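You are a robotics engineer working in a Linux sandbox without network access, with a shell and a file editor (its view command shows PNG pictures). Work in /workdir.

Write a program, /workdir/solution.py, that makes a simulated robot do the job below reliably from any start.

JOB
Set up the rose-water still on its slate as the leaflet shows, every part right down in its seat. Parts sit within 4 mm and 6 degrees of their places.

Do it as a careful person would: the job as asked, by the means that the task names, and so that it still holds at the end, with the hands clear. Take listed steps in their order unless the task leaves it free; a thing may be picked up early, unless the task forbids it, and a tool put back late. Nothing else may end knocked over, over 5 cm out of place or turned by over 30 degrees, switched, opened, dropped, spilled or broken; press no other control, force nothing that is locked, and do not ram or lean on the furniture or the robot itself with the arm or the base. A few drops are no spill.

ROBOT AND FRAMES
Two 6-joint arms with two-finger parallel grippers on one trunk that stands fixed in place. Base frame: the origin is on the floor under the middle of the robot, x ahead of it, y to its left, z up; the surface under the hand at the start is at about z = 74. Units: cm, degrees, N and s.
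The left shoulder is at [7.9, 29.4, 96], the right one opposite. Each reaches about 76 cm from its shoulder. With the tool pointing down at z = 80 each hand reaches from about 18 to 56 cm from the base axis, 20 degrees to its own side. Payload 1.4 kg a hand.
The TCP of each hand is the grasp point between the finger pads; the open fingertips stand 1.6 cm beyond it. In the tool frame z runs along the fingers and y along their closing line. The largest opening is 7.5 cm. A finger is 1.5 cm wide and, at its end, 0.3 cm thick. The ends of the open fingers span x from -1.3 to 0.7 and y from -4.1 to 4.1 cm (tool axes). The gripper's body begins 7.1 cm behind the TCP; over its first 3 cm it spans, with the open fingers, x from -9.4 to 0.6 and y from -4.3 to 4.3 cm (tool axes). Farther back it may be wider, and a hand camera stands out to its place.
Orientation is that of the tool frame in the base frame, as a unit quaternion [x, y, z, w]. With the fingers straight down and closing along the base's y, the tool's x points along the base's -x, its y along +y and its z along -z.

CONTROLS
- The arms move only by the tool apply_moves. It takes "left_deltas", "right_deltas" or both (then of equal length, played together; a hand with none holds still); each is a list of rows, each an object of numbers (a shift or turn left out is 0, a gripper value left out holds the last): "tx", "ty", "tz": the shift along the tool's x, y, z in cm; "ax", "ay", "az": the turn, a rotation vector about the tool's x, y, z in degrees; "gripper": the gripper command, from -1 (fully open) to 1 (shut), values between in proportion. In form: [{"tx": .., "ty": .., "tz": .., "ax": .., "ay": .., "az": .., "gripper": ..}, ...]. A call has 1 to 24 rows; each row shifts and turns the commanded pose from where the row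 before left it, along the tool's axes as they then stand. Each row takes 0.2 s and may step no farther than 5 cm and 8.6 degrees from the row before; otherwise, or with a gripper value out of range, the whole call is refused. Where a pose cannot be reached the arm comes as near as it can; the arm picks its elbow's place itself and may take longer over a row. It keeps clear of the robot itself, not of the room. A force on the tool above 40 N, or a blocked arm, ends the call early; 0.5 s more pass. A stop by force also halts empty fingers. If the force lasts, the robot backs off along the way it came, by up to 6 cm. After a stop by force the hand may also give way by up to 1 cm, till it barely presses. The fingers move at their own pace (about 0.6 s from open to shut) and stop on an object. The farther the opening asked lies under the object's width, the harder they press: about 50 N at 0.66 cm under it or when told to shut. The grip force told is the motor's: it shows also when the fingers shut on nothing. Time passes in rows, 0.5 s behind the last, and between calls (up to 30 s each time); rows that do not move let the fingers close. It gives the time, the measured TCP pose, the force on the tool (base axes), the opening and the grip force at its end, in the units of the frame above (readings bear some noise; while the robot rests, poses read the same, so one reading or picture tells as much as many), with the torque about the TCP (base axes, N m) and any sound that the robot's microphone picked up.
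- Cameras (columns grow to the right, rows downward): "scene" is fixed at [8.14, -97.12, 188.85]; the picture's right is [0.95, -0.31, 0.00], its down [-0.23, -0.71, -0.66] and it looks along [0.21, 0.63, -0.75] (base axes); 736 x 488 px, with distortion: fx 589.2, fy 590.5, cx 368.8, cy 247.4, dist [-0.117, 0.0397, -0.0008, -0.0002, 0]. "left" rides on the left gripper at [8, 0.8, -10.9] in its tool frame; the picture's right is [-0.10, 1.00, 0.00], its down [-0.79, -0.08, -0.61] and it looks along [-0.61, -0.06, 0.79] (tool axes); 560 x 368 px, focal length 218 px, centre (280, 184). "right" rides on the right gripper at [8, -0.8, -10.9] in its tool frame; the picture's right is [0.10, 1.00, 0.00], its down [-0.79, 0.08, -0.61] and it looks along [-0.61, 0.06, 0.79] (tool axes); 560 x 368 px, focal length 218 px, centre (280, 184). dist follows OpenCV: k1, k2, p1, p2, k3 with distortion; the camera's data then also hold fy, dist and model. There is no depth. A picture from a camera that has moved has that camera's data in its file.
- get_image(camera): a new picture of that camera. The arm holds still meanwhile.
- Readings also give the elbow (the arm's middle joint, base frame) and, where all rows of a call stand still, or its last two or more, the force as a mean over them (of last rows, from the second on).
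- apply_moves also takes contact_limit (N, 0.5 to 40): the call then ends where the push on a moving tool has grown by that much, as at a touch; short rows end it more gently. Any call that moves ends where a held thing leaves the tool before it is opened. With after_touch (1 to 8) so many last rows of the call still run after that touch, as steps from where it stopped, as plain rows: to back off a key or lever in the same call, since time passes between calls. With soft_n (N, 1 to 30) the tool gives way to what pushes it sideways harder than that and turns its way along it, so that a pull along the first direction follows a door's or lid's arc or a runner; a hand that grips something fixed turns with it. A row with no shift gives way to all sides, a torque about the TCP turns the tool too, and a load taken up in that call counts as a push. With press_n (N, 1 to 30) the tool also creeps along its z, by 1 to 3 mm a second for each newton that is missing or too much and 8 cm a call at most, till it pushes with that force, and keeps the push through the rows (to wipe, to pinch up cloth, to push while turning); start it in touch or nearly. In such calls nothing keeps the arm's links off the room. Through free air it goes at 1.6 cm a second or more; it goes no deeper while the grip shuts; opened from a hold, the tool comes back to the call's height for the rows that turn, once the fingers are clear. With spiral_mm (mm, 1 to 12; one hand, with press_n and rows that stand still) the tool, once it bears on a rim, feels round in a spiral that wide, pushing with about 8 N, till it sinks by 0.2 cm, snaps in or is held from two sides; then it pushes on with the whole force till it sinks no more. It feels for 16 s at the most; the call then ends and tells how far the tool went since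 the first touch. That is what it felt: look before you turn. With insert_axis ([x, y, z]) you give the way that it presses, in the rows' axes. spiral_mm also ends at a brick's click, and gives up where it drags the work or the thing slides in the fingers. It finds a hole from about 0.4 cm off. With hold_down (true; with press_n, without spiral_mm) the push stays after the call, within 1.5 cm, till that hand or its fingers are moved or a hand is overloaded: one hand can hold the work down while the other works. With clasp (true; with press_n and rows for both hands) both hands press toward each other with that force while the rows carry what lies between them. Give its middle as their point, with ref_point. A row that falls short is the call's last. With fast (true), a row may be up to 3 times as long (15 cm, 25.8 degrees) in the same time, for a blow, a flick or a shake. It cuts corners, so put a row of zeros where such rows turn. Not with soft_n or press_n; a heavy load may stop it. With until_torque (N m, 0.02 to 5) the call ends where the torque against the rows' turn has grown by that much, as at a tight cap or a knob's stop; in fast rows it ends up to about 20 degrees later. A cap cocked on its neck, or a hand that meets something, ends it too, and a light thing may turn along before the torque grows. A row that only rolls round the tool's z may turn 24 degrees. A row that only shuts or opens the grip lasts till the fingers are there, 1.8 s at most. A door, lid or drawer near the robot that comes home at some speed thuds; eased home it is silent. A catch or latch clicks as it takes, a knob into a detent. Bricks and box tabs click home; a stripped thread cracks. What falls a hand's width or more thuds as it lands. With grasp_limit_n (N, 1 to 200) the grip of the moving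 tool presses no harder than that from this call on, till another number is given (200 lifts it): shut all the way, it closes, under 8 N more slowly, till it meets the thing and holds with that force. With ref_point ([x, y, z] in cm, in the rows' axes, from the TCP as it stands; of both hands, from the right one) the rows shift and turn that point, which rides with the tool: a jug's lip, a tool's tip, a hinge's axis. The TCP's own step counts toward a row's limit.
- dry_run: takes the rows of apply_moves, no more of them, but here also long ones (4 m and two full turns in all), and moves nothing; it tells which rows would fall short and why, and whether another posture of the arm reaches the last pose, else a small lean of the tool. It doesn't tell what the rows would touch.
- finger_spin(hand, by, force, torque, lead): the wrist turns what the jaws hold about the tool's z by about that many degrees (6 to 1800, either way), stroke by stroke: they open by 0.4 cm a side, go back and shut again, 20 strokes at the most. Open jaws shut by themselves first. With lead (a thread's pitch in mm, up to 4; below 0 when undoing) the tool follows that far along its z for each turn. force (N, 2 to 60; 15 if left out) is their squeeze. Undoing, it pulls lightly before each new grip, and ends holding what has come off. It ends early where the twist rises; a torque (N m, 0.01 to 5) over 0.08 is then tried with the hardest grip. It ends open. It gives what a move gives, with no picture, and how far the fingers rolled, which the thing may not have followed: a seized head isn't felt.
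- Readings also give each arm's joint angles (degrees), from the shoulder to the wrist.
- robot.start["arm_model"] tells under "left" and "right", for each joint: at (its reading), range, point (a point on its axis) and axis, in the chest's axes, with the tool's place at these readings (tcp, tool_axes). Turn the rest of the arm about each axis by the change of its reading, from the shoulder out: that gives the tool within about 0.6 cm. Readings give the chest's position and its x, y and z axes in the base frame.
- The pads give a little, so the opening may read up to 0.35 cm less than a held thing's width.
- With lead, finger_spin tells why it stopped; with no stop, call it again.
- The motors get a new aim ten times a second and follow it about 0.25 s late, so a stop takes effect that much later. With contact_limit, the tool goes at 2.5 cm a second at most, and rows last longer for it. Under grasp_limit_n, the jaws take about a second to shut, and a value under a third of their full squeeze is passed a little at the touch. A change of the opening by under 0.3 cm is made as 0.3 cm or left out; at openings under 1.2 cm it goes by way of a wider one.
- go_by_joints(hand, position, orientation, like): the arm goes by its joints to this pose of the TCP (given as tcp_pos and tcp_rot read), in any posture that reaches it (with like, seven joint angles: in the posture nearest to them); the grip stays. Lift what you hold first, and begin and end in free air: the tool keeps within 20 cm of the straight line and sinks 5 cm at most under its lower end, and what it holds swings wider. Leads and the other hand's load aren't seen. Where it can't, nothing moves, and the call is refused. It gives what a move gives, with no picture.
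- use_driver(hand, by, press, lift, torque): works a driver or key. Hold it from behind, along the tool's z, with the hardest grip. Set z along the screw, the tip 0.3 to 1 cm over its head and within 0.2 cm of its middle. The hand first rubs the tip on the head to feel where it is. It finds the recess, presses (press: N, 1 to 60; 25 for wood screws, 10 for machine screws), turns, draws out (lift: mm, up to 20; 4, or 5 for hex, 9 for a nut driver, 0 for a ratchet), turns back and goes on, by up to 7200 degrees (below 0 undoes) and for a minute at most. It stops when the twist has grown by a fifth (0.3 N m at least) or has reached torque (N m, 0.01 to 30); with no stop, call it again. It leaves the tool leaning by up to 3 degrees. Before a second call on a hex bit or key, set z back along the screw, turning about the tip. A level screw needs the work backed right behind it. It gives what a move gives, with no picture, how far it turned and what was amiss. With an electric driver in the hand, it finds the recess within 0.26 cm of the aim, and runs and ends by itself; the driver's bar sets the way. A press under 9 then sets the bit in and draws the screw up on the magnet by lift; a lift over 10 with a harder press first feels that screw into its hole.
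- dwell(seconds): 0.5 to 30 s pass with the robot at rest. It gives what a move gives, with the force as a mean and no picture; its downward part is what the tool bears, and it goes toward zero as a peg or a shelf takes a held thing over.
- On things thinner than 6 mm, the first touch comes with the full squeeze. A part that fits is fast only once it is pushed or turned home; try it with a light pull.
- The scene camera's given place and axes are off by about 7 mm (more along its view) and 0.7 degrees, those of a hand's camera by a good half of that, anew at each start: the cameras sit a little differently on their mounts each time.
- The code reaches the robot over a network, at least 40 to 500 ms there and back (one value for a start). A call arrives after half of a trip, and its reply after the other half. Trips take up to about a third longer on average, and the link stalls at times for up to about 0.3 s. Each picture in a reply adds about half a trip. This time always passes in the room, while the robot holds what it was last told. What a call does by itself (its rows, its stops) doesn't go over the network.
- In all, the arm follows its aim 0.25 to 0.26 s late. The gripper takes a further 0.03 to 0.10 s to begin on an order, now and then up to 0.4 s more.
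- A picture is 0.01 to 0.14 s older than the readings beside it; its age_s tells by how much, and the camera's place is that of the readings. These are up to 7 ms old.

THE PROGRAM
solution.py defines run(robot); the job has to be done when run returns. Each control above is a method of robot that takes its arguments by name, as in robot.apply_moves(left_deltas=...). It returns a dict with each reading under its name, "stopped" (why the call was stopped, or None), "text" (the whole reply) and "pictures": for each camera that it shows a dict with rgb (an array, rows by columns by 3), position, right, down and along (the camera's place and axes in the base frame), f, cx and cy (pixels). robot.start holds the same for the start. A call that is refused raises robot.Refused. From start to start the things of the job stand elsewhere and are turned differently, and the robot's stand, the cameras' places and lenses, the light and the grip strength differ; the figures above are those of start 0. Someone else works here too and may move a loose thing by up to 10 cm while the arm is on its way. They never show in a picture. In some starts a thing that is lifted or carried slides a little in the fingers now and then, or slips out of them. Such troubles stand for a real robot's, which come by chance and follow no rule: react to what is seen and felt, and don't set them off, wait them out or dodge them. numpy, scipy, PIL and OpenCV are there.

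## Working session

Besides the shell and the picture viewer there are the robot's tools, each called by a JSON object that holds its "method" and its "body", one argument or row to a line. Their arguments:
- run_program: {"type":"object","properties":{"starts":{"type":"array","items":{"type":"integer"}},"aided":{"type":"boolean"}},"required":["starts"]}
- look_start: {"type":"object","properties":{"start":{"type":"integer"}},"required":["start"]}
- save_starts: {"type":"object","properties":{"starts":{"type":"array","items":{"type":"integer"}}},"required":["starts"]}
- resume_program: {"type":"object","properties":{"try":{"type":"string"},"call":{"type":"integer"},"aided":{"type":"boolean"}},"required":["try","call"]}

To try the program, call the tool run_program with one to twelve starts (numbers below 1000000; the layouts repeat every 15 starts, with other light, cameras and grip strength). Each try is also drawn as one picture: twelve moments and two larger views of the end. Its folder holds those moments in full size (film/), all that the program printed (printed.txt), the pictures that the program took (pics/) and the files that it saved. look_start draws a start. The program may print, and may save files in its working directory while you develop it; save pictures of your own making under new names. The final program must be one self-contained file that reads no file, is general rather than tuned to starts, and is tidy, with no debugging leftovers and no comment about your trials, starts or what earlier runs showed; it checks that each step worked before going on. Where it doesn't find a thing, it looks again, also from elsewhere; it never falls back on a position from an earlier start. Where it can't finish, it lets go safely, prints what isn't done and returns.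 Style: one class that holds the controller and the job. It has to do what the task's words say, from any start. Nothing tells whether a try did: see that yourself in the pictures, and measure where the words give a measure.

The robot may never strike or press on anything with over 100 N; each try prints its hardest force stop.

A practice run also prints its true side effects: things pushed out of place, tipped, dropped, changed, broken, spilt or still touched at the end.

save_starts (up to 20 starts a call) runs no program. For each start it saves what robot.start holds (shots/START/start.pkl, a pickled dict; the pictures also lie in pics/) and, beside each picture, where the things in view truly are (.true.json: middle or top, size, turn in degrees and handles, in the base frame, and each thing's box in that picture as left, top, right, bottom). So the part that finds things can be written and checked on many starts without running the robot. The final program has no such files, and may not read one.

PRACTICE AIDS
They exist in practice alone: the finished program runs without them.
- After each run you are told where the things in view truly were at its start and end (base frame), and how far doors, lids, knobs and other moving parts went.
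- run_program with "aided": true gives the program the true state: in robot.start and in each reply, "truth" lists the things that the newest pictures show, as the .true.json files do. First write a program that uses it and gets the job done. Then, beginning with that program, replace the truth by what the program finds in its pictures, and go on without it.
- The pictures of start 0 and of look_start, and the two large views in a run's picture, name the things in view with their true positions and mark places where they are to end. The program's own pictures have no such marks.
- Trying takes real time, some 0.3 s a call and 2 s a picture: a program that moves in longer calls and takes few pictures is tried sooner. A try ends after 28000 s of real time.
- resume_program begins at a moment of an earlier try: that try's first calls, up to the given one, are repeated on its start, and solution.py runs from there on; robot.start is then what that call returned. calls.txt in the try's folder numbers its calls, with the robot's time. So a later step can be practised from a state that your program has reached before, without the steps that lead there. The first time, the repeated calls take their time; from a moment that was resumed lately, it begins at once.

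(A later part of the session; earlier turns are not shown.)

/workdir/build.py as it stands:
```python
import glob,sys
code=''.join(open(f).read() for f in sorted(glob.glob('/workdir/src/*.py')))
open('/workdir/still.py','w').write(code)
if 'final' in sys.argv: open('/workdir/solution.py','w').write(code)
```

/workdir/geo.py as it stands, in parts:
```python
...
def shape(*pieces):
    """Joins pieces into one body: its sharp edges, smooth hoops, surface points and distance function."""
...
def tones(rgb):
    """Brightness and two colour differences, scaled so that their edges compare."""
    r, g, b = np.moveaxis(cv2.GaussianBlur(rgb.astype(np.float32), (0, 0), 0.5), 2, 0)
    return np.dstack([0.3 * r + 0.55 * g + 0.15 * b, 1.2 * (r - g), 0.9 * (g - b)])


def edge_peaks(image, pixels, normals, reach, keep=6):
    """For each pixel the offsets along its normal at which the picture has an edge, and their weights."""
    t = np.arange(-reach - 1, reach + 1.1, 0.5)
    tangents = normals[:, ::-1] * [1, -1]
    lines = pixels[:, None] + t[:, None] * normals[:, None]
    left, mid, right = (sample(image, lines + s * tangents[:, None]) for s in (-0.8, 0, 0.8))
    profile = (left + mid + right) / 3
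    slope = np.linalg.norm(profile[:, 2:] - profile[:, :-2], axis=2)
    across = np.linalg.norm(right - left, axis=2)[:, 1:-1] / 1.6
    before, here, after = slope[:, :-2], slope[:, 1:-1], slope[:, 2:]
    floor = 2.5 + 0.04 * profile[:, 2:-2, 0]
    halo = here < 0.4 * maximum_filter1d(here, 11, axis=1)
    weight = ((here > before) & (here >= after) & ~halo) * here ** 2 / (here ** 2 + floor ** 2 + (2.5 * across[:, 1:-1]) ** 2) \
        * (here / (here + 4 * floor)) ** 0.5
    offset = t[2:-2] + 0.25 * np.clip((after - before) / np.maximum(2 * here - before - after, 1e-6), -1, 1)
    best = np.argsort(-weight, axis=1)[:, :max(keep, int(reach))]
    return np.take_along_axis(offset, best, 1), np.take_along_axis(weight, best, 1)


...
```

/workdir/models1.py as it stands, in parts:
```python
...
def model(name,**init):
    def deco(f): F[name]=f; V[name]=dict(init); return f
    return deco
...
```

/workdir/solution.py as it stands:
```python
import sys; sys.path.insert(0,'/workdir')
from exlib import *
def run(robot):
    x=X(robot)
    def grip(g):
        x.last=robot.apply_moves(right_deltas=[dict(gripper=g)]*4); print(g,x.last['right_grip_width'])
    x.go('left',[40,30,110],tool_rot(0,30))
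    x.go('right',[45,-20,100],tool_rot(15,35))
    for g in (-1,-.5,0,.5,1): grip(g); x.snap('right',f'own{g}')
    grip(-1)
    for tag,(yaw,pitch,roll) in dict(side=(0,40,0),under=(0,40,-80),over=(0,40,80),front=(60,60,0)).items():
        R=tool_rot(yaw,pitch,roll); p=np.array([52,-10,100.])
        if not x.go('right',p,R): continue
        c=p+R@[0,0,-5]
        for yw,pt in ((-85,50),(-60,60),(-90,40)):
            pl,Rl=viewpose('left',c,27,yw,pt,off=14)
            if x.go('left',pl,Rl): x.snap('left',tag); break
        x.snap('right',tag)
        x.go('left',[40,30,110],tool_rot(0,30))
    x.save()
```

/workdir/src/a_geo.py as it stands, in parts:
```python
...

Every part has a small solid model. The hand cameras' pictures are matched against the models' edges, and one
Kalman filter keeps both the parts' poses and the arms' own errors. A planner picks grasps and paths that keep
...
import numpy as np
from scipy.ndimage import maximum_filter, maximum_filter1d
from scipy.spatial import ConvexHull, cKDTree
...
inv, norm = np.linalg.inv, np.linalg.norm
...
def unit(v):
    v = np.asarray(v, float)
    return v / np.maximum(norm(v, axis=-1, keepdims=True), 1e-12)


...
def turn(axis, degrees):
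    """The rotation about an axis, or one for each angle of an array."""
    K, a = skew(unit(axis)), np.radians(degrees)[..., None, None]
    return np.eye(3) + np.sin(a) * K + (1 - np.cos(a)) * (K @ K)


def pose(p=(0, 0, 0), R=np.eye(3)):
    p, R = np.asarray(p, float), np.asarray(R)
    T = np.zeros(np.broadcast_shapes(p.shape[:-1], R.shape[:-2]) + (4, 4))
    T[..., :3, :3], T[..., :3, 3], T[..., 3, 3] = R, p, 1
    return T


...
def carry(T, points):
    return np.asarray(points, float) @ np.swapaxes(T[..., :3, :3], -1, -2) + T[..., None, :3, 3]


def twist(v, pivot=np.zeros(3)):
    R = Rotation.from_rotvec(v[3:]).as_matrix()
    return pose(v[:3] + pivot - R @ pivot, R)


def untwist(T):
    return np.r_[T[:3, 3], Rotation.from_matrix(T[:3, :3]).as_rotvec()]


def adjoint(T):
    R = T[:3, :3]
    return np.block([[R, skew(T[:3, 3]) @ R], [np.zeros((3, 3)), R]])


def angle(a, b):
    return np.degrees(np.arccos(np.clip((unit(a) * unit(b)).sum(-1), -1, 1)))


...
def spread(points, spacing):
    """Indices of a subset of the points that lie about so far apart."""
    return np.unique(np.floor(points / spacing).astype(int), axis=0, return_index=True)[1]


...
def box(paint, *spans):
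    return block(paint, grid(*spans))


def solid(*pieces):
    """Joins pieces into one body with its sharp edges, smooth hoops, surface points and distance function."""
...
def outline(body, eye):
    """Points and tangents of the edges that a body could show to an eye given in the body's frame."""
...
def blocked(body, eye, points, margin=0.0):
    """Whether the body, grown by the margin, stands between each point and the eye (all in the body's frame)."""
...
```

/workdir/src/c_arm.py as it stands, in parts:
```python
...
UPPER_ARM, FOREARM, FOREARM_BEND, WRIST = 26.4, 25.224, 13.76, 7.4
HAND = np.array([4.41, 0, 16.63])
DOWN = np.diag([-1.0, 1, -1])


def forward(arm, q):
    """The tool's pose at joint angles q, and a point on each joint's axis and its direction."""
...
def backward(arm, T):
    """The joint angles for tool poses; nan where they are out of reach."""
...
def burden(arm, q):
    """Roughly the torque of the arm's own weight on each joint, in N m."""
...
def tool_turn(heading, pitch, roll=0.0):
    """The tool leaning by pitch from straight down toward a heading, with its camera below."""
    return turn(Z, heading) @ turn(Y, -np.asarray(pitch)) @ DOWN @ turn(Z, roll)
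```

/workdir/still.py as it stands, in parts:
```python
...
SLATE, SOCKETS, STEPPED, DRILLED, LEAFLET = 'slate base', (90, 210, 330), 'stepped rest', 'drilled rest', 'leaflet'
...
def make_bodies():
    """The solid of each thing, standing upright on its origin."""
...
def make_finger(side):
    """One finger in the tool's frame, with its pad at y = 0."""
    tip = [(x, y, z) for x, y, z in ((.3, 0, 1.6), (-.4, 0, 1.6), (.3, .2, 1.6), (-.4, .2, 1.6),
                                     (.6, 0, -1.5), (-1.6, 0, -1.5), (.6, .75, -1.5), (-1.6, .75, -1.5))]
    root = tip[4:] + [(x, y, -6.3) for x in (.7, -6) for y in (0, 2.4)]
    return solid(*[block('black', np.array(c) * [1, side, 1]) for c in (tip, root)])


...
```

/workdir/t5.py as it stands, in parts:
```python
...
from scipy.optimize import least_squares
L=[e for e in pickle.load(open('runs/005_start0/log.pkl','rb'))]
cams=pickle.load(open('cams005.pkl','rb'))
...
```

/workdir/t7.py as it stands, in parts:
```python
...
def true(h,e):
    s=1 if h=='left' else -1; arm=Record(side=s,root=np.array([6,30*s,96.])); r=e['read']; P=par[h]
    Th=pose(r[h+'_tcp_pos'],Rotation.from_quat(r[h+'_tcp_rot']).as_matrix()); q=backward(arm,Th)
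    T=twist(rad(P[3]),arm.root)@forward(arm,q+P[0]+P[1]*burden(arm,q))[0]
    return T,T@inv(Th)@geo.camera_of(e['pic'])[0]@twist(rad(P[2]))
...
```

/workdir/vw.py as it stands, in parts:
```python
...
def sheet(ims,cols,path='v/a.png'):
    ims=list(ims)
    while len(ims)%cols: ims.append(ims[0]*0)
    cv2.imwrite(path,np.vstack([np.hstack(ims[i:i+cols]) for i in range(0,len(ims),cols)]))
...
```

```bash
cd /workdir && cat >> src/c_arm.py <<'E'

def strain(q):
    """How awkward postures are; inf at the joints' ends."""
    spare = np.minimum(q - LOWEST, HIGHEST - q)
    cost = (np.maximum(1 - spare / 14, 0) ** 2).sum(-1) + ((q[..., 4] - 90) / 90) ** 2 + (q[..., 5] / 150) ** 2
    return np.where((spare > 0).all(-1), cost, np.inf)


def hand_balls(side, width):
    """Balls that fill a hand, in the tool's frame: x, y, z, radius and the gap each should keep."""
    balls = []
    for z in (1.47, 0.8, 0.1, -0.7, -1.5, -2.4, -3.5, -4.8, -6.2):
        r, front, back, gap = (np.interp(-z, [-1.6, 1.5, 6.3], v) for v in
                               ([.1, .38, 1.2], [.3, .6, .7], [-.4, -1.6, -6], [.3, .5, 1]))
        balls += [(x, s * (width / 2 + r), z, r, gap) for x in np.linspace(back + r, front - r, 3) for s in (1, -1)]
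    balls += [(x, y, -8.5, 1.7, 1.2) for x in (-1, -3.3, -5.6, -7.9) for y in (-3.2, 0, 3.2)]
    balls += [(x, 0.1 * side * x, -13 + 0.15 * x, 0.8, 1.2) for x in (0, 1.5, 3, 4.5, 6, 7.5)]
    return np.array(balls + [(8.6, 0.85 * side, -11.7, 1.45, 1), (-4.4, 0, -12.5, 3.4, 1.5), (-4.4, 0, -16.6, 4.3, 2)])


def link_balls(joints):
    """Balls along the forearm and the upper arm, given the points on the joints' axes."""
    shares = np.array([(0, 0, 1 - t, t) for t in np.linspace(1, 0, 6)] + [(0, t, 1 - t, 0) for t in (.25, .5, .75, 1)])
    centres = shares @ joints[..., :4, :]
    return np.concatenate([centres, np.broadcast_to([4.4, 2], centres.shape[:-1] + (2,))], -1)


E
python3 - <<'E'
import re
s=open('/workdir/src/c_arm.py').read()
s=s.replace("DOWN = np.diag([-1.0, 1, -1])\n","""DOWN = np.diag([-1.0, 1, -1])
LOWEST, HIGHEST = np.array([-85, -60, 21, -85, 18, -114]), np.array([85, 112, 168, 85, 162, 114])
STICTION = np.array([0.27, 0.9, 0.75, 0.75, 0.25, 0.3])
""")
s=s.replace("turn(Z, roll)\n\n\n\ndef","turn(Z, roll)\n\n\ndef")
open('/workdir/src/c_arm.py','w').write(s)
E
cat > src/d_image.py <<'E'
# ------------------------------------------------------------------------------------------------- pictures

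def project(view, points):
    return points[..., :2] / np.maximum(points[..., 2:], 1e-3) * view.f + view.middle


def in_frame(view, points):
    pixels = project(view, points)
    return (points[..., 2] > 3) & (pixels > 3).all(-1) & (pixels < view.size - 4).all(-1)


def lookup(image, pixels, *layer):
    """The values at the nearest pixels of an image, or of the given layers of a stack."""
    column, row = (np.clip(pixels[..., i] + 0.5, 0, image.shape[-1 - i] - 1).astype(int) for i in (0, 1))
    return image[(*layer, row, column)]


def sample(image, pixels):
    flat = pixels.reshape(-1, 2).astype(np.float32)
    padded = np.resize(flat, (len(flat) // 4096 + 1, 4096, 2))
    values = cv2.remap(image, padded, None, cv2.INTER_CUBIC, borderMode=cv2.BORDER_REPLICATE)
    return values.reshape(-1, 3)[:len(flat)].reshape(pixels.shape[:-1] + (3,))


def tones(rgb):
    """Brightness and two colour differences, scaled so that their edges compare."""
    r, g, b = np.moveaxis(cv2.GaussianBlur(rgb.astype(np.float32), (0, 0), 0.5), 2, 0)
    return np.dstack([0.3 * r + 0.55 * g + 0.15 * b, 1.2 * (r - g), 0.9 * (g - b)])


def edge_normals(view, T, edges):
    """Where a body's edge points fall in the picture, and the normals there; T is its pose from the camera."""
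    pixels = project(view, carry(T, edges[:, :3]))
    return pixels, unit(project(view, carry(T, edges[:, :3] + 0.01 * edges[:, 3:])) - pixels)[:, ::-1] * [1, -1]


def edge_peaks(image, pixels, normals, reach=4):
    """For each pixel the offsets along its normal at which the picture has an edge, and their weights."""
    t = np.arange(-reach - 1, reach + 1.1, 0.5)
    tangents = normals[:, ::-1] * [1, -1]
    lines = pixels[:, None] + t[:, None] * normals[:, None]
    left, mid, right = (sample(image, lines + s * tangents[:, None]) for s in (-0.8, 0, 0.8))
    profile = (left + mid + right) / 3
    slope = norm(profile[:, 2:] - profile[:, :-2], axis=2)
    across = 1.6 * norm(right - left, axis=2)[:, 2:-2]
    before, here, after = slope[:, :-2], slope[:, 1:-1], slope[:, 2:]
    floor = 2.5 + 0.04 * np.maximum(profile[:, 2:-2, 0], 0)
    peak = (here > before) & (here >= after) & (here > 0.4 * maximum_filter1d(here, 11, axis=1))
    weight = peak * here ** 2 / (here ** 2 + floor ** 2 + across ** 2) * np.sqrt(here / (here + 4 * floor))
    offset = t[2:-2] + 0.25 * np.clip((after - before) / np.maximum(2 * here - before - after, 1e-6), -1, 1)
    best = np.argsort(-weight, axis=1)[:, :4]
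    return np.take_along_axis(offset, best, 1), np.take_along_axis(weight, best, 1)


def edge_maps(view, blur):
    """How clearly each pixel lies on an edge of each of eight directions."""
    if not view.maps:
        gx, gy = cv2.Sobel(view.tones, -1, 1, 0) / 8, cv2.Sobel(view.tones, -1, 0, 1) / 8
        xx, xy, yy = (gx * gx).sum(2), (gx * gy).sum(2), (gy * gy).sum(2)
        floor = (3 + 0.05 * view.tones[..., 0]) ** 2
        along = [xx * np.cos(a) ** 2 + xy * np.sin(2 * a) + yy * np.sin(a) ** 2 for a in np.arange(8) * np.pi / 8]
        view.maps[0] = np.array([a / (a + floor + 6 * (xx + yy - a)) for a in along], np.float16)
    if blur not in view.maps:
        side = 2 * int(4 * blur + 3) + 1
        view.maps[blur] = np.array([cv2.GaussianBlur(m, (0, 0), blur) - cv2.blur(m, (side, side))
                                    for m in view.maps[0].astype(np.float32)], np.float16)
    return view.maps[blur]


def crowding(pixels):
    """Weights that make each stretch of edge count alike, however many points fall on it."""
    return 1 / cKDTree(pixels).query_ball_point(pixels, 2.5, return_length=True)


def match_edges(sights, covariance, rng, tries=2500):
    """The twist, within a covariance, that best lays a body's edges on the edges of some pictures.

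    Each sight is a view, the body's pose from its camera, and the edge points that show there.
    """
    probes = []
    for view, T, edges in sights:
        pixels, normals = edge_normals(view, T, edges)
        weights = crowding(pixels)
        some = rng.random(len(edges)) < weights * 420 / len(sights) / weights.sum()
        heading = np.round(np.arctan2(normals[some, 1], normals[some, 0]) * 8 / np.pi).astype(int) % 8
        probes.append((view, T, edges[some, :3], heading))
    root = np.linalg.cholesky(covariance + 1e-10 * np.eye(6))
    best, draws = np.zeros((1, 6)), rng.normal(size=(tries, 6))
    for blur in (3.5, 3.5, 2, 2, 2, 1, 1, 1):
        draws = np.vstack([best, draws])
        twists = draws @ root.T
        moves = pose(twists[:, :3], Rotation.from_rotvec(twists[:, 3:]).as_matrix())
        score = np.hstack([lookup(edge_maps(view, blur), project(view, carry(T @ moves, points)), heading)
                           for view, T, points, heading in probes]).mean(1, dtype=np.float32)
        best = draws[np.argsort(0.002 / blur * (draws ** 2).sum(1) - score)[:30]]
        scatter = np.linalg.cholesky(np.cov(best.T) + 1e-4 * np.eye(6))
        draws = best[rng.integers(len(best), size=tries // 3)] + 0.6 * rng.normal(size=(tries // 3, 6)) @ scatter.T
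    return root @ best[:4].mean(0)


def pixel_slopes(view, T, points, normals):
    """How far each edge point moves along its normal for each twist of its body."""
    seen = carry(T, points)
    pull = np.c_[normals, -(normals * seen[:, :2]).sum(1) / seen[:, 2]] * view.f / seen[:, 2:] @ T[:3, :3]
    return np.c_[pull, np.cross(points, pull)]


E
cat > src/f_class.py <<'E'
# ---------------------------------------------------------------------------------------------------- the job

def sigmas(shift, degrees):
    """The covariance of a twist with these spreads, given for all three axes or for each."""
    return np.diag(np.r_[np.broadcast_to(shift, 3), np.radians(np.broadcast_to(degrees, 3))] ** 2)


ARM_ERRORS = [np.diag(np.radians([0.8, 0.8, 0.8, 3.5, 3.5, 2.5]) ** 2),
              np.diag(np.radians([0.05, 0.06, 0.1, 0.5, 0.7, 0.3]) ** 2),
              sigmas(0.9, 0.9), sigmas(0.07, 0.22), sigmas(0.3, 0.45)]
WANDER = slice(18, 24)


class Setback(Exception):
    """A step didn't go as planned."""


class StillBuilder:
    """Sees, plans and moves for the whole job."""

    def __init__(self, robot):
        self.robot = robot
        self.rng = np.random.default_rng(1)
        self.fingers = {side: make_finger(side) for side in (1, -1)}
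        self.palm = solid(box('black', (-9.6, 1), (-6.4, 6.4), (-11, -6.2)))
        self.things = {name: Record(name=name, body=body, T=None, holder=None, at=slice(60 + 6 * i, 66 + 6 * i))
                       for i, (name, body) in enumerate(make_bodies().items())}
        self.arms = [Record(name=name, side=side, root=np.array([6, 30 * side, 96.0]), at=slice(at, at + 30),
                            held=None, sag=np.zeros(6), seen_at=np.eye(4))
                     for name, side, at in (('left', 1, 0), ('right', -1, 30))]
        self.x = np.zeros(60 + 6 * len(self.things))
        self.P = block_diag(*ARM_ERRORS * 2, np.zeros((len(self.x) - 60,) * 2))
        self.seated = []
        self.read(robot.start)
        for arm in self.arms:
            arm.aim = arm.q
            arm.mount = inv(forward(arm, arm.q)[0]) @ self.camera_reading(robot.start['pictures'][arm.name])

    # ------------------------------------------------------------------------------------------ what is known
    # The state holds five sixes for each arm (joint offsets, joint give under load, the base's place, a slowly
    # wandering rest and the camera's mount) and a twist for each thing, which rides with the hand that holds it.

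    def read(self, reply):
        for arm in self.arms:
            turned = Rotation.from_quat(reply[arm.name + '_tcp_rot']).as_matrix()
            arm.q = backward(arm, pose(reply[arm.name + '_tcp_pos'], turned))
            if np.isnan(arm.q).any():
                arm.q = np.delete(np.array(reply[arm.name + '_joint angles'], float), 2)
            arm.width = reply[arm.name + '_grip_width']
        return reply

    @staticmethod
    def camera_reading(picture):
        axes = np.array([picture['right'], picture['down'], picture['along']], float).T
        return pose(picture['position'], Rotation.from_matrix(axes).as_matrix())

    def other(self, arm):
        return self.arms[arm is self.arms[0]]

    def posture(self, arm, q):
        """The hand's true pose at joint readings q, and the true points and axes of the joints."""
        offsets, give, base, wander, _ = self.x[arm.at].reshape(5, 6)
        T, points, axes = forward(arm, q + np.degrees(offsets + give * burden(arm, q)))
        base = twist(base, arm.root)
        return base @ T @ twist(wander), carry(base, points), axes

    def hand(self, arm):
        return self.posture(arm, arm.q)[0]

    def joints_for(self, arm, T):
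        """The joint readings at which the hand truly has the poses T."""
        offsets, give, base, wander, _ = self.x[arm.at].reshape(5, 6)
        q = backward(arm, inv(twist(base, arm.root)) @ T @ inv(twist(wander)))
        q = np.where(q[..., 2:3] > FOREARM_BEND + 7, q, np.nan) - np.degrees(offsets)
        return q - np.degrees(give * burden(arm, q))

    def hand_link(self, arm, q):
        """The hand's pose, and its twist in the base frame for each change of the state."""
        T, points, axes = self.posture(arm, q)
        joints = np.c_[np.cross(points, axes), axes].T
        A = np.zeros((6, len(self.x)))
        A[:, arm.at][:, :24] = np.hstack([joints, joints * burden(arm, q), adjoint(pose(arm.root)), adjoint(T)])
        return T, A

    def linked(self, parent, T, at):
        """The pose and twists of something that sits at T on a parent, with its own twist in the state."""
        T, A = parent[0] @ T @ twist(self.x[at]), parent[1].copy()
        A[:, at] = adjoint(T)
        return T, A

    def parent_link(self, arm):
        return self.hand_link(arm, arm.q) if arm else (np.eye(4), np.zeros((6, len(self.x))))

    def place(self, thing):
        return self.hand(thing.holder) @ thing.T if thing.holder else thing.T

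    def settle_state(self):
        for thing in self.things.values():
            if thing.T is not None:
                thing.T = thing.T @ twist(self.x[thing.at])
            self.x[thing.at] = 0

    def put(self, thing, T, covariance):
        """Starts a thing's estimate afresh."""
        thing.T = T
        self.P[thing.at], self.P[:, thing.at] = 0, 0
        self.loosen(thing, covariance)

    def loosen(self, thing, covariance):
        self.P[thing.at, thing.at] += covariance

    def hand_over(self, thing, arm):
        """From now on the thing rides with that arm's hand, or with none."""
        T, A = self.linked(self.parent_link(thing.holder), thing.T, thing.at)
        parent = self.parent_link(arm)
        F = np.eye(len(self.x))
        F[thing.at] = adjoint(inv(T)) @ (A - parent[1])
        self.P = F @ self.P @ F.T
        (arm or thing.holder).held = thing if arm else None
        thing.T, thing.holder = inv(parent[0]) @ T, arm

    def learn(self, A, error, noise):
        """Takes in a measurement that is off by the error and changes by A with the state."""
        gain = self.P @ A.T @ inv(A @ self.P @ A.T + noise)
        self.x += gain @ error
        self.P = self.P - gain @ A @ self.P

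E
cat > src/g_see.py <<'E'
    # ------------------------------------------------------------------------------------------------- seeing

    def shoot(self, arm):
        """A new view from a hand's camera."""
        picture = self.robot.get_image(camera=arm.name)['pictures'][arm.name]
        q = backward(arm, self.camera_reading(picture) @ inv(arm.mount))
        arm.q = arm.q if np.isnan(q).any() else q
        rgb = np.asarray(picture['rgb'])
        return Record(arm=arm, q={a.name: a.q for a in self.arms}, width={a.name: a.width for a in self.arms},
                      f=picture['f'], middle=np.array([picture['cx'], picture['cy']]) - 0.5, rgb=rgb,
                      size=np.array(rgb.shape[1::-1]), tones=tones(rgb), maps={}, paints=None, support={})

    def stage(self, view):
        """All that the view's camera may see: the pose of each from the camera, and its twists for the state."""
        hands = {arm.name: self.hand_link(arm, view.q[arm.name]) for arm in self.arms}
        view.T, A_camera = self.linked(hands[view.arm.name], view.arm.mount, slice(view.arm.at.stop - 6, view.arm.at.stop))
        links = {}
        for name, (T, A) in hands.items():
            for side, body in self.fingers.items():
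                links[name, side] = body, T @ pose(Y * side * view.width[name] / 2), A
            links[name, 0] = self.palm, T, A
        for name, thing in self.things.items():
            if thing.T is not None:
                parent = hands[thing.holder.name] if thing.holder else self.parent_link(None)
                links[name] = thing.body, *self.linked(parent, thing.T, thing.at)
        return {key: Record(key=key, body=body, T=inv(view.T) @ T, A=adjoint(inv(T)) @ (A - A_camera))
                for key, (body, T, A) in links.items()}

    def hidden(self, view, items, points, own=None):
        """Which points, given from the camera, are out of the picture or behind something."""
        out = ~in_frame(view, points)
        other = self.other(view.arm)
        balls = self.balls(other, view.q[other.name], view.width[other.name])[FINGER_BALLS:]
        centres, far = carry(inv(view.T), balls[:, :3]), norm(points, axis=1, keepdims=True)
        along = np.clip(points @ centres.T / far, 0, far)
        out |= ((centres ** 2).sum(1) - 2 * along * (points @ centres.T / far) + along ** 2 < balls[:, 3] ** 2).any(1)
        for item in items.values():
            centre = carry(item.T, [item.body.centre])[0]
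            along = np.clip(points @ centre / far[:, 0], 0, far[:, 0])
            live = np.flatnonzero(~out & (norm(points * along[:, None] / far - centre, axis=1) < item.body.radius + 0.2))
            if len(live):
                back = inv(item.T)
                out[live] = blocked(item.body, back[:3, 3], carry(back, points[live]))
        return out

    def show_edges(self, view, items):
        """Gives each item the edge points that it shows in the view; returns the items that show enough."""
        drawn = []
        for item in items.values():
            centre = carry(item.T, [item.body.centre])[0]
            aside = angle(centre, Z) - np.degrees(np.arcsin(min(item.body.radius / norm(centre), 1)))
            if item.body is not self.palm and aside < 57:
                edges = outline(item.body, inv(item.T)[:3, 3])
                item.edges = edges[np.arange(len(edges)) * 0.618 % 1 < 32 / norm(centre)]
                drawn.append(item)
        out = self.hidden(view, items, np.vstack([carry(item.T, item.edges[:, :3]) for item in drawn]))
        for item, gone in zip(drawn, np.split(out, np.cumsum([len(item.edges) for item in drawn]))):
            item.edges = item.edges[~gone]
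        return [item for item in drawn if len(item.edges) >= 12]

    def line_up(self, view):
        """Moves the state roughly onto the picture wherever it is too unsure for matching edge by edge."""
        kept = self.P
        shown = self.show_edges(view, self.stage(view))
        groups = {}
        for item in shown:
            thing = self.things.get(item.key)
            loose = thing and (thing.holder or thing.name in view.doubted)
            groups.setdefault(item.key if loose else item.key[0] if thing is None else 'table', []).append(item)
        for key in sorted(groups, key=lambda key: (key != view.arm.name, key != 'table')):
            now = self.stage(view)
            lead = now[max(groups[key], key=lambda item: len(item.edges)).key]
            offsets = [inv(lead.T) @ now[item.key].T for item in groups[key]]
            edges = np.vstack([np.c_[carry(T, item.edges[:, :3]), item.edges[:, 3:] @ T[:3, :3].T]
                               for T, item in zip(offsets, groups[key])])
            covariance = lead.A @ self.P @ lead.A.T
            J = pixel_slopes(view, lead.T, edges[:, :3], edge_normals(view, lead.T, edges)[1])
            if ((J @ covariance) * J).sum(1).mean() > 1 and len(edges) >= 30:
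                found = match_edges([(view, lead.T, edges)], covariance * 1.5, self.rng)
                self.learn(lead.A, found, sigmas(0.01, 0.03))
        self.P = kept

    def absorb(self, view, doubted=()):
        """Updates the state from a view's edges, and notes how well each thing in it is borne out."""
        for arm in self.arms:
            T = forward(arm, view.q[arm.name])[0]
            travel = untwist(inv(arm.seen_at) @ T)
            memory = np.exp(-norm(travel[:3]) / 25 - norm(travel[3:]))
            at = np.arange(len(self.x))[arm.at][WANDER]
            self.x[at] *= memory
            self.P[at] *= memory
            self.P[:, at] *= memory
            self.P[np.ix_(at, at)] += (1 - memory ** 2) * ARM_ERRORS[3]
            arm.seen_at = T
        prior, view.doubted = self.x.copy(), doubted
        self.line_up(view)
        shown = self.show_edges(view, self.stage(view))
        for item in shown:
            item.pixels, item.normals = edge_normals(view, item.T, item.edges)
            item.offsets, item.weights = edge_peaks(view.tones, item.pixels, item.normals)
            item.share, item.slack = crowding(item.pixels), np.zeros(6)
        for blur in (1.5, 1.5, 1.2, 1, 0.8, 0.8, 0.7, 0.7):
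            now, info, pull = self.stage(view), np.zeros_like(self.P), np.zeros_like(self.x)
            for item in shown:
                item.T, item.A = now[item.key].T, now[item.key].A
                self.weigh_edges(view, item, blur)
                info += item.A.T @ item.info @ item.A
                pull += item.A.T @ item.pull
            P = np.linalg.solve(np.eye(len(self.x)) + self.P @ info, self.P)
            step = prior + P @ (pull + info @ (self.x - prior)) - self.x
            self.x = self.x + step
            for item in shown:
                item.slack = item.play @ (item.pull - item.info @ item.A @ step)
        self.P = (P + P.T) / 2
        self.settle_state()
        view.support = {item.key: Record(share=item.support, length=item.share.sum()) for item in shown}
        return view

    @staticmethod
    def weigh_edges(view, item, blur):
        """What an item's edges say about its pose from the camera, allowing for faults of its model."""
        T = item.T @ twist(item.slack)
        shift = ((project(view, carry(T, item.edges[:, :3])) - item.pixels) * item.normals).sum(1)
        near = item.weights * np.exp(-0.5 * ((item.offsets - shift[:, None]) / blur) ** 2)
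        total = near.sum(1)
        error = (near * item.offsets).sum(1) / np.maximum(total, 1e-9) - shift
        weight = item.share * total / (total + 0.15)
        item.support = weight.sum() / item.share.sum()
        weight *= 0.6 * np.clip((item.support - 0.25) / 0.15, 0, 1)
        J = pixel_slopes(view, T, item.edges[:, :3], item.normals)
        info = J.T @ (J * weight[:, None])
        middle = item.edges[:, :3].mean(0)
        ray, size = inv(T)[:3, 3] - middle, 0.5 + norm(item.edges[:, :3].std(0))
        play = sigmas(0.015 + 0.0012 * norm(ray), 2 / size)
        play[:3, :3] += np.outer(ray, ray) * ((0.025 + 0.0008 * norm(ray)) / size) ** 2
        item.play = adjoint(pose(middle)) @ play @ adjoint(pose(middle)).T
        soften = inv(np.eye(6) + info @ item.play)
        item.info, item.pull = soften @ info, soften @ (J.T @ (weight * error) + info @ item.slack)

    def look(self, arm, *doubted):
        return self.absorb(self.shoot(arm), [thing.name for thing in doubted])

E
cat > src/i_plan.py <<'E'
    # ----------------------------------------------------------------------------------------------- planning

    def balls(self, arm, q, width, held=None):
        """The balls of an arm in the base frame, for one posture or many; those of a held thing come last."""
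        T, joints, _ = self.posture(arm, q)
        sets = [hand_balls(arm.side, width)]
        if held is not None:
            points = held.body.cloud[spread(held.body.cloud, 1.1)]
            sets.append(np.c_[carry(held.T, points), np.tile([0.15, 0.6], (len(points), 1))])
        sets = [np.concatenate([carry(T, b[:, :3]), np.broadcast_to(b[:, 3:], q.shape[:-1] + (len(b), 2))], -1)
                for b in sets]
        return np.concatenate([sets[0], link_balls(joints)] + sets[1:], -2)

E
cat > src/z_run.py <<'E'

def run(robot):
    StillBuilder(robot).work()
E
python3 - <<'E'
s=open('/workdir/src/a_geo.py').read()
s=s.replace("from scipy.ndimage","from scipy.linalg import block_diag\nfrom scipy.ndimage")
open('/workdir/src/a_geo.py','w').write(s)
s=open('/workdir/src/c_arm.py').read()
s=s.replace("STICTION =","FINGER_BALLS, HAND_BALLS, ARM_BALLS = 54, 75, 85\nSTICTION =")
open('/workdir/src/c_arm.py','w').write(s)
E
cat > dev.py <<'E'
"dev helpers: replay, truth, overlays"
from still import *
import pickle,json,vw,time,sys,glob
np.set_printoptions(precision=2,suppress=True,linewidth=200)
def truth_pose(o,body=None):
    return pose([*o['centre'][:2],o['foot_top_z'][0]],turn(Z,o['yaw']))
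def truths(s):
    T={}
    for c in ('scene','left','right'):
        for o in json.load(open(f'/workdir/shots/{s%15}/pics/000_{c}.true.json'))['things']: T[o['name']]=o
    return T
def overlay(J,view,scale=2,only=None,crop=None,gamma=.8):
    im=((view.rgb[...,::-1]/255.)**gamma*255).astype(np.uint8); o=np.zeros(2)
    shown=J.show_edges(view,J.stage(view))
    if crop is not None:
        c,span=crop; c=carry(inv(view.T),[c])[0]; u=project(view,c); h=span*view.f/c[2]/2; scale=scale/(2*h); o=u-h
        im=cv2.warpAffine(im,np.array([[scale,0,-o[0]*scale],[0,scale,-o[1]*scale]]),(int(round(2*h*scale)),)*2,flags=cv2.INTER_CUBIC)
    else:
        im=cv2.warpAffine(im,np.array([[scale,0,0],[0,scale,0]],float),(int(560*scale),int(368*scale)),flags=cv2.INTER_CUBIC)
    for it in shown:
        if only is not None and it.key not in only: continue
        for u in (project(view,carry(it.T,it.edges[:,:3]))-o)*scale:
            if abs(u).max()<4000: cv2.circle(im,(int(u[0]*16),int(u[1]*16)),13,(255,255,0),-1,cv2.LINE_AA,4)
    return np.ascontiguousarray(im[::-1,::-1])
def short(k): return k.split()[-1][:4] if isinstance(k,str) and 'rest' not in k else k[:4] if isinstance(k,str) else k[0][0]+'+-'[k[1]<0]
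def sup(view): return ' '.join('%s %.2f/%d'%(short(k),s.share,s.length) for k,s in view.support.items())
E
cat > t8.py <<'E'
from dev import *
L=pickle.load(open('runs/005_start0/log.pkl','rb'))
class R:
    start=pickle.load(open('shots/0/start.pkl','rb'))
    def get_image(s,camera): return dict(pictures={camera:s.pic})
r=R(); J=StillBuilder(r); TT=truths(0); TT[DRILLED]=dict(centre=[66.5,-30.25,75.7],yaw=-90,foot_top_z=[74])
for n,o in TT.items(): J.put(J.things[n],truth_pose(o),sigmas([.15,.15,.02],[.1,.1,1]))
ims=[]
for a in J.arms:
    r.pic=r.start['pictures'][a.name]; t=time.time(); v=J.look(a); print(a.name,'%.2f'%(time.time()-t),sup(v)); ims.append(overlay(J,v,1.4))
for e in L:
    if e['cam']=='scene': continue
    J.read(e['read']); r.pic=e['pic']; a=J.arms[e['cam']=='right']; C0=(J.posture(a,a.q)[0])
    t=time.time(); v=J.look(a); d=untwist(inv(C0)@J.hand(a)); print(e['tag'][-12:],'%.2f'%(time.time()-t),'%.2f %.2f'%(norm(d[:3]),np.degrees(norm(d[3:]))),sup(v)[:130])
ims.append(overlay(J,v,1.4))
for a in J.arms: x=J.x[a.at].reshape(5,6).copy(); x[:2]=np.degrees(x[:2]); x[2:,3:]=np.degrees(x[2:,3:]); print(x)
for n,o in TT.items(): print(short(n),(J.things[n].T[:3,3]-truth_pose(o)[:3,3]),end=' ')
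vw.sheet(ims,2)
E
python3 build.py && python3 t8.py
```

```text
left 0.47 l+ 0.40/59 l- 0.39/59 base 0.76/167 ring 0.72/46 boil 0.60/122 pot 0.73/65 dril 0.78/56 step 0.69/98 pipe 0.70/54 helm 0.65/28 colu 0.59/19 coil 0.71/102 burn 0.65/55 siev 0.77/21 hold 0.57/7
right 0.47 r+ 0.31/59 r- 0.37/59 base 0.75/194 ring 0.77/25 trip 0.63/112 pot 0.75/91 dril 0.70/29 step 0.78/25 pipe 0.73/35 coil 0.51/23 bott 0.51/31 ther 0.67/12 cone 0.54/17
 burner side 0.47 0.29 0.42 l+ 0.42/59 l- 0.47/59 base 0.72/104 ring 0.78/44 boil 0.66/121 pot 0.59/59 dril 0.75/35 step 0.38/181 pipe 0.76/61 helm 0.33/97 co
t burner mid 0.46 0.16 0.42 l+ 0.34/59 l- 0.44/59 base 0.71/246 ring 0.83/28 pot 0.70/14 dril 0.78/22 step 0.70/81 pipe 0.75/33 coil 0.68/21 burn 0.65/170 sie
t burner top 0.47 0.22 0.29 l+ 0.35/59 l- 0.41/59 base 0.71/258 ring 0.84/14 boil 0.69/127 dril 0.81/29 step 0.71/126 pipe 0.74/159 helm 0.69/71 burn 0.66/123
 helmet side 0.49 0.11 0.37 l+ 0.39/59 l- 0.47/59 r+ 0.41/12 r- 0.47/11 base 0.65/32 ring 0.77/46 trip 0.70/13 boil 0.69/142 pot 0.78/29 dril 0.72/11 step 0.6
r helmet mid 0.47 0.08 0.34 l+ 0.37/59 l- 0.40/59 base 0.73/211 ring 0.80/57 boil 0.72/148 dril 0.78/49 step 0.69/119 pipe 0.74/87 helm 0.68/66 colu 0.73/23 c
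r helmet top 0.42 0.05 0.12 l+ 0.38/59 l- 0.36/59 base 0.72/204 ring 0.84/26 boil 0.62/230 dril 0.81/45 step 0.71/118 pipe 0.75/65 helm 0.53/80 colu 0.70/28 b
ur pipe side 0.44 0.15 0.39 l+ 0.42/59 l- 0.48/59 base 0.72/163 ring 0.81/49 boil 0.76/15 pot 0.72/121 dril 0.80/43 step 0.78/104 pipe 0.78/137 helm 0.79/11 c
our pipe mid 0.45 0.13 0.09 l+ 0.39/59 l- 0.43/59 r+ 0.51/27 r- 0.66/15 base 0.73/356 ring 0.82/21 trip 0.65/62 pot 0.77/98 dril 0.77/49 step 0.77/61 pipe 0.7
our pipe top 0.28 0.11 0.07 l+ 0.38/59 l- 0.44/59 r+ 0.04/23 base 0.73/386 ring 0.84/20 trip 0.66/43 pot 0.75/113 dril 0.77/55 step 0.78/44 pipe 0.81/68 coil 
l sieve side 0.38 0.14 0.22 l+ 0.36/59 l- 0.37/59 base 0.72/296 ring 0.75/68 boil 0.66/84 dril 0.80/58 step 0.67/35 helm 0.64/76 colu 0.69/42 coil 0.67/17 bur
al sieve mid 0.15 0.09 0.06 l+ 0.35/59 l- 0.40/59 base 0.71/401 ring 0.74/87 boil 0.71/32 dril 0.81/54 colu 0.74/58 siev 0.71/82 ther 0.71/19 hold 0.64/12
al sieve top 0.34 0.17 0.15 l+ 0.33/59 l- 0.44/59 base 0.73/169 ring 0.71/138 step 0.68/109 pipe 0.73/67 burn 0.66/187 siev 0.78/74
 boiler side 0.48 0.18 0.07 l+ 0.39/59 l- 0.42/59 r+ 0.24/14 r- 0.46/10 base 0.66/48 ring 0.76/7 trip 0.72/9 boil 0.71/132 pot 0.76/21 dril 0.66/12 step 0.69/
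r boiler mid 0.33 0.10 0.11 l+ 0.34/59 l- 0.39/59 base 0.74/13 ring 0.74/127 boil 0.59/229 colu 0.72/40 siev 0.81/11
r boiler top 0.32 0.06 0.24 l+ 0.38/59 l- 0.45/59 base 0.73/11 ring 0.70/170 boil 0.55/238 colu 0.70/43
slateL side 0.42 0.20 0.42 l+ 0.36/59 l- 0.43/59 base 0.66/506 ring 0.76/59 trip 0.73/66 pot 0.73/24 dril 0.64/31 step 0.78/64 pipe 0.78/71 coil 0.65/71 bott
slateL mid 0.35 0.17 0.15 l+ 0.39/59 l- 0.43/59 base 0.67/584 ring 0.80/40 dril 0.78/66 coil 0.75/141 ther 0.76/21 hold 0.55/5
slateL top 0.15 0.08 0.14 l+ 0.39/59 l- 0.46/59 base 0.65/551 ring 0.78/30 dril 0.78/74 coil 0.73/144 ther 0.74/21 hold 0.64/12
ve ring side 0.35 0.16 0.25 l+ 0.40/59 l- 0.44/59 base 0.70/268 ring 0.73/139 boil 0.71/65 colu 0.68/59 siev 0.75/9 ther 0.51/12
ove ring mid 0.32 0.17 0.31 l+ 0.39/59 l- 0.40/59 base 0.63/254 ring 0.64/237 colu 0.70/50 ther 0.71/37
ove ring top 0.35 0.10 0.16 l+ 0.40/59 l- 0.41/59 base 0.62/204 ring 0.67/230 colu 0.79/27 ther 0.70/40
 column side 0.25 0.09 0.24 l+ 0.38/59 l- 0.39/59 boil 0.45/34 colu 0.68/106
l column mid 0.23 0.12 0.17 l+ 0.36/59 l- 0.40/59 colu 0.64/181
l column top 0.24 0.12 0.06 l+ 0.37/59 l- 0.37/59 ring 0.83/13 colu 0.70/148
ler pot side 0.42 0.08 0.70 l+ 0.56/7 l- 0.28/12 r+ 0.36/59 r- 0.44/59 base 0.66/126 ring 0.74/8 pot 0.71/109 step 0.60/13 pipe 0.59/2 helm 0.63/5 coil 0.70/2
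oler pot mid 0.45 0.61 1.18 l+ 0.43/10 l- 0.31/20 r+ 0.32/59 r- 0.42/59 base 0.70/155 ring 0.67/15 boil 0.62/46 pot 0.69/169 dril 0.78/49 step 0.71/131 pipe 0
oler pot top 0.42 0.24 0.36 r+ 0.29/59 r- 0.37/59 base 0.70/116 boil 0.72/58 pot 0.72/226 dril 0.75/28 step 0.70/150 pipe 0.70/93 helm 0.74/42 coil 0.61/246 b
 bottle side 0.54 0.32 0.31 l+ 0.47/12 l- 0.29/18 r+ 0.33/59 r- 0.44/59 base 0.68/71 ring 0.77/7 trip 0.74/401 pot 0.74/69 dril 0.73/36 step 0.61/40 pipe 0.62
g bottle mid 0.38 0.13 0.13 r+ 0.31/59 r- 0.35/59 base 0.64/116 trip 0.69/222 dril 0.74/57 coil 0.65/155 bott 0.52/96 ther 0.67/20 cone 0.70/47 hold 0.42/4
g bottle top 0.42 0.14 0.14 r+ 0.26/59 r- 0.39/59 base 0.75/79 ring 0.80/28 trip 0.62/178 boil 0.80/13 pot 0.64/104 step 0.78/41 pipe 0.73/43 colu 0.57/21 coi
 tripod side 0.40 0.16 0.33 r+ 0.34/59 r- 0.44/59 base 0.64/40 trip 0.73/269 dril 0.76/53 coil 0.68/147 bott 0.57/94 ther 0.66/13 cone 0.55/7 hold 0.53/4
k tripod mid 0.35 0.15 0.26 r+ 0.29/59 r- 0.41/59 trip 0.64/397 dril 0.78/86 coil 0.65/68 cone 0.74/22 hold 0.61/21
k tripod top 0.34 0.05 0.06 r+ 0.31/59 r- 0.43/59 trip 0.62/391 dril 0.76/93 coil 0.61/65 hold 0.69/23
ip cone side 0.45 0.12 0.29 r+ 0.34/59 r- 0.43/59 base 0.55/51 trip 0.65/168 pot 0.65/50 dril 0.76/49 coil 0.67/125 bott 0.59/85 ther 0.35/1 cone 0.61/49 hold
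rip cone mid 0.46 0.10 0.43 r+ 0.19/59 r- 0.39/59 base 0.69/114 ring 0.62/13 boil 0.68/48 pot 0.72/80 dril 0.79/89 step 0.76/54 pipe 0.70/60 helm 0.62/3 colu 
rip cone top 0.34 0.11 0.39 r+ 0.29/59 r- 0.40/59 trip 0.67/127 dril 0.79/59 coil 0.69/169 bott 0.48/90 cone 0.62/105 hold 0.76/10
ng coil side 0.43 0.20 0.47 r+ 0.34/59 r- 0.45/59 base 0.65/217 ring 0.75/26 pot 0.70/48 dril 0.78/79 coil 0.71/209 ther 0.59/11 cone 0.68/91 hold 0.59/3
ing coil mid 0.38 0.05 0.17 r+ 0.28/59 r- 0.44/59 base 0.74/418 ring 0.78/47 dril 0.79/108 step 0.78/9 coil 0.65/223 ther 0.68/16 hold 0.67/13
ing coil top 0.15 0.05 0.14 r+ 0.30/59 r- 0.45/59 base 0.74/428 ring 0.78/42 dril 0.78/116 coil 0.64/249 ther 0.68/18 hold 0.69/14
slateR side 0.47 0.13 0.27 l+ 0.60/19 l- 0.24/19 r+ 0.27/59 r- 0.42/59 base 0.64/384 ring 0.70/19 boil 0.71/61 dril 0.81/22 step 0.75/79 pipe 0.69/100 helm 0
slateR mid 0.37 0.03 0.17 r+ 0.33/59 r- 0.41/59 base 0.66/663 ring 0.78/91 dril 0.73/68 colu 0.71/18 siev 0.61/5 ther 0.69/26 hold 0.65/39
slateR top 0.14 0.04 0.09 r+ 0.35/59 r- 0.43/59 base 0.66/643 ring 0.79/97 dril 0.75/70 colu 0.69/22 ther 0.72/26 hold 0.67/43
mometer side 0.37 0.09 0.10 r+ 0.35/59 r- 0.44/59 base 0.61/493 ring 0.80/107 dril 0.78/59 ther 0.66/35 hold 0.64/47
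rmometer mid 0.13 0.10 0.24 r+ 0.35/59 r- 0.42/59 base 0.57/355 ring 0.73/104 dril 0.08/37 colu 0.57/19 ther 0.48/37 hold 0.15/41
 holder side 0.34 0.19 0.23 r+ 0.32/59 r- 0.44/59 base 0.84/18 dril 0.79/168 coil 0.64/114 ther 0.60/34 hold 0.68/29
k holder mid 0.30 0.24 0.40 r+ 0.31/59 r- 0.45/59 dril 0.79/143 ther 0.68/68 hold 0.70/36
grip 0.26 0.16 0.41 l+ 0.39/60 l- 0.47/59 r+ 0.37/17 trip 0.61/42
grip 0.09 0.16 0.06 l+ 0.40/60 l- 0.48/59 r+ 0.43/18
[[ 0.14 -0.19  0.25 -3.53  0.91  1.78]
 [ 0.    0.05  0.05  0.28  0.62  0.  ]
 [-1.49  0.04 -0.03 -0.06 -0.85 -0.16]
 [-0.02  0.03  0.   -0.32 -0.16 -0.01]
 [-0.2   0.52 -0.03  0.14 -0.3   0.23]]
[[-0.49  0.45 -0.3  -2.29 -5.07  1.83]
 [ 0.    0.06  0.08  0.08  0.44  0.  ]
 [-1.07 -0.69 -0.68 -0.74 -1.65 -0.7 ]
 [ 0.04  0.03  0.02 -0.04  0.02 -0.01]
 [-0.2   0.29 -0.35 -0.24 -0.51 -0.17]]
burn [0.03 0.04 0.01] hold [-0.02 -0.   -0.01] ring [-0.06 -0.04 -0.  ] boil [-0.03 -0.05  0.01] siev [ 0.02  0.05 -0.01] colu [ 0.02 -0.05 -0.02] helm [-0.01  0.03  0.  ] bott [ 0.03 -0.01  0.  ] cone [ 0.01 -0.   -0.  ] trip [ 0.01 -0.08 -0.01] pot [-0.01 -0.01  0.01] coil [ 0.06  0.02 -0.  ] pipe [-0.02  0.05  0.03] ther [ 0.03  0.01 -0.01] step [-0.04  0.05 -0.03] base [0.05 0.02 0.08] dril [-0.   -0.01 -0.02] 
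```

```bash
cd /workdir && cat > t9.py <<'E'
from dev import *
class R:
    def get_image(s,camera): return dict(pictures={camera:s.start['pictures'][camera]})
ims=[]
for s,h in ((0,0),(0,1),(8,1),(10,1)):
    r=R(); r.start=pickle.load(open(f'shots/{s}/start.pkl','rb')); J=StillBuilder(r); a=J.arms[h]; v=J.look(a); print(sup(v),J.x[a.at][24:])
    ims.append(overlay(J,v,760,crop=(carry(J.hand(a),[[-1,0,-3]])[0],19),gamma=.55)[150:650])
vw.sheet(ims,2)
E
python3 t9.py
```

```text
l+ 0.40/59 l- 0.39/59 [-0.24  0.52 -0.13 -0.   -0.    0.  ]
r+ 0.32/59 r- 0.37/59 [-0.25  0.31 -0.37 -0.   -0.   -0.  ]
r+ 0.38/59 r- 0.43/59 [-0.22  0.03 -0.04  0.   -0.    0.  ]
r+ 0.41/59 r- 0.39/59 [-0.17  0.26  0.3   0.   -0.   -0.01]
```

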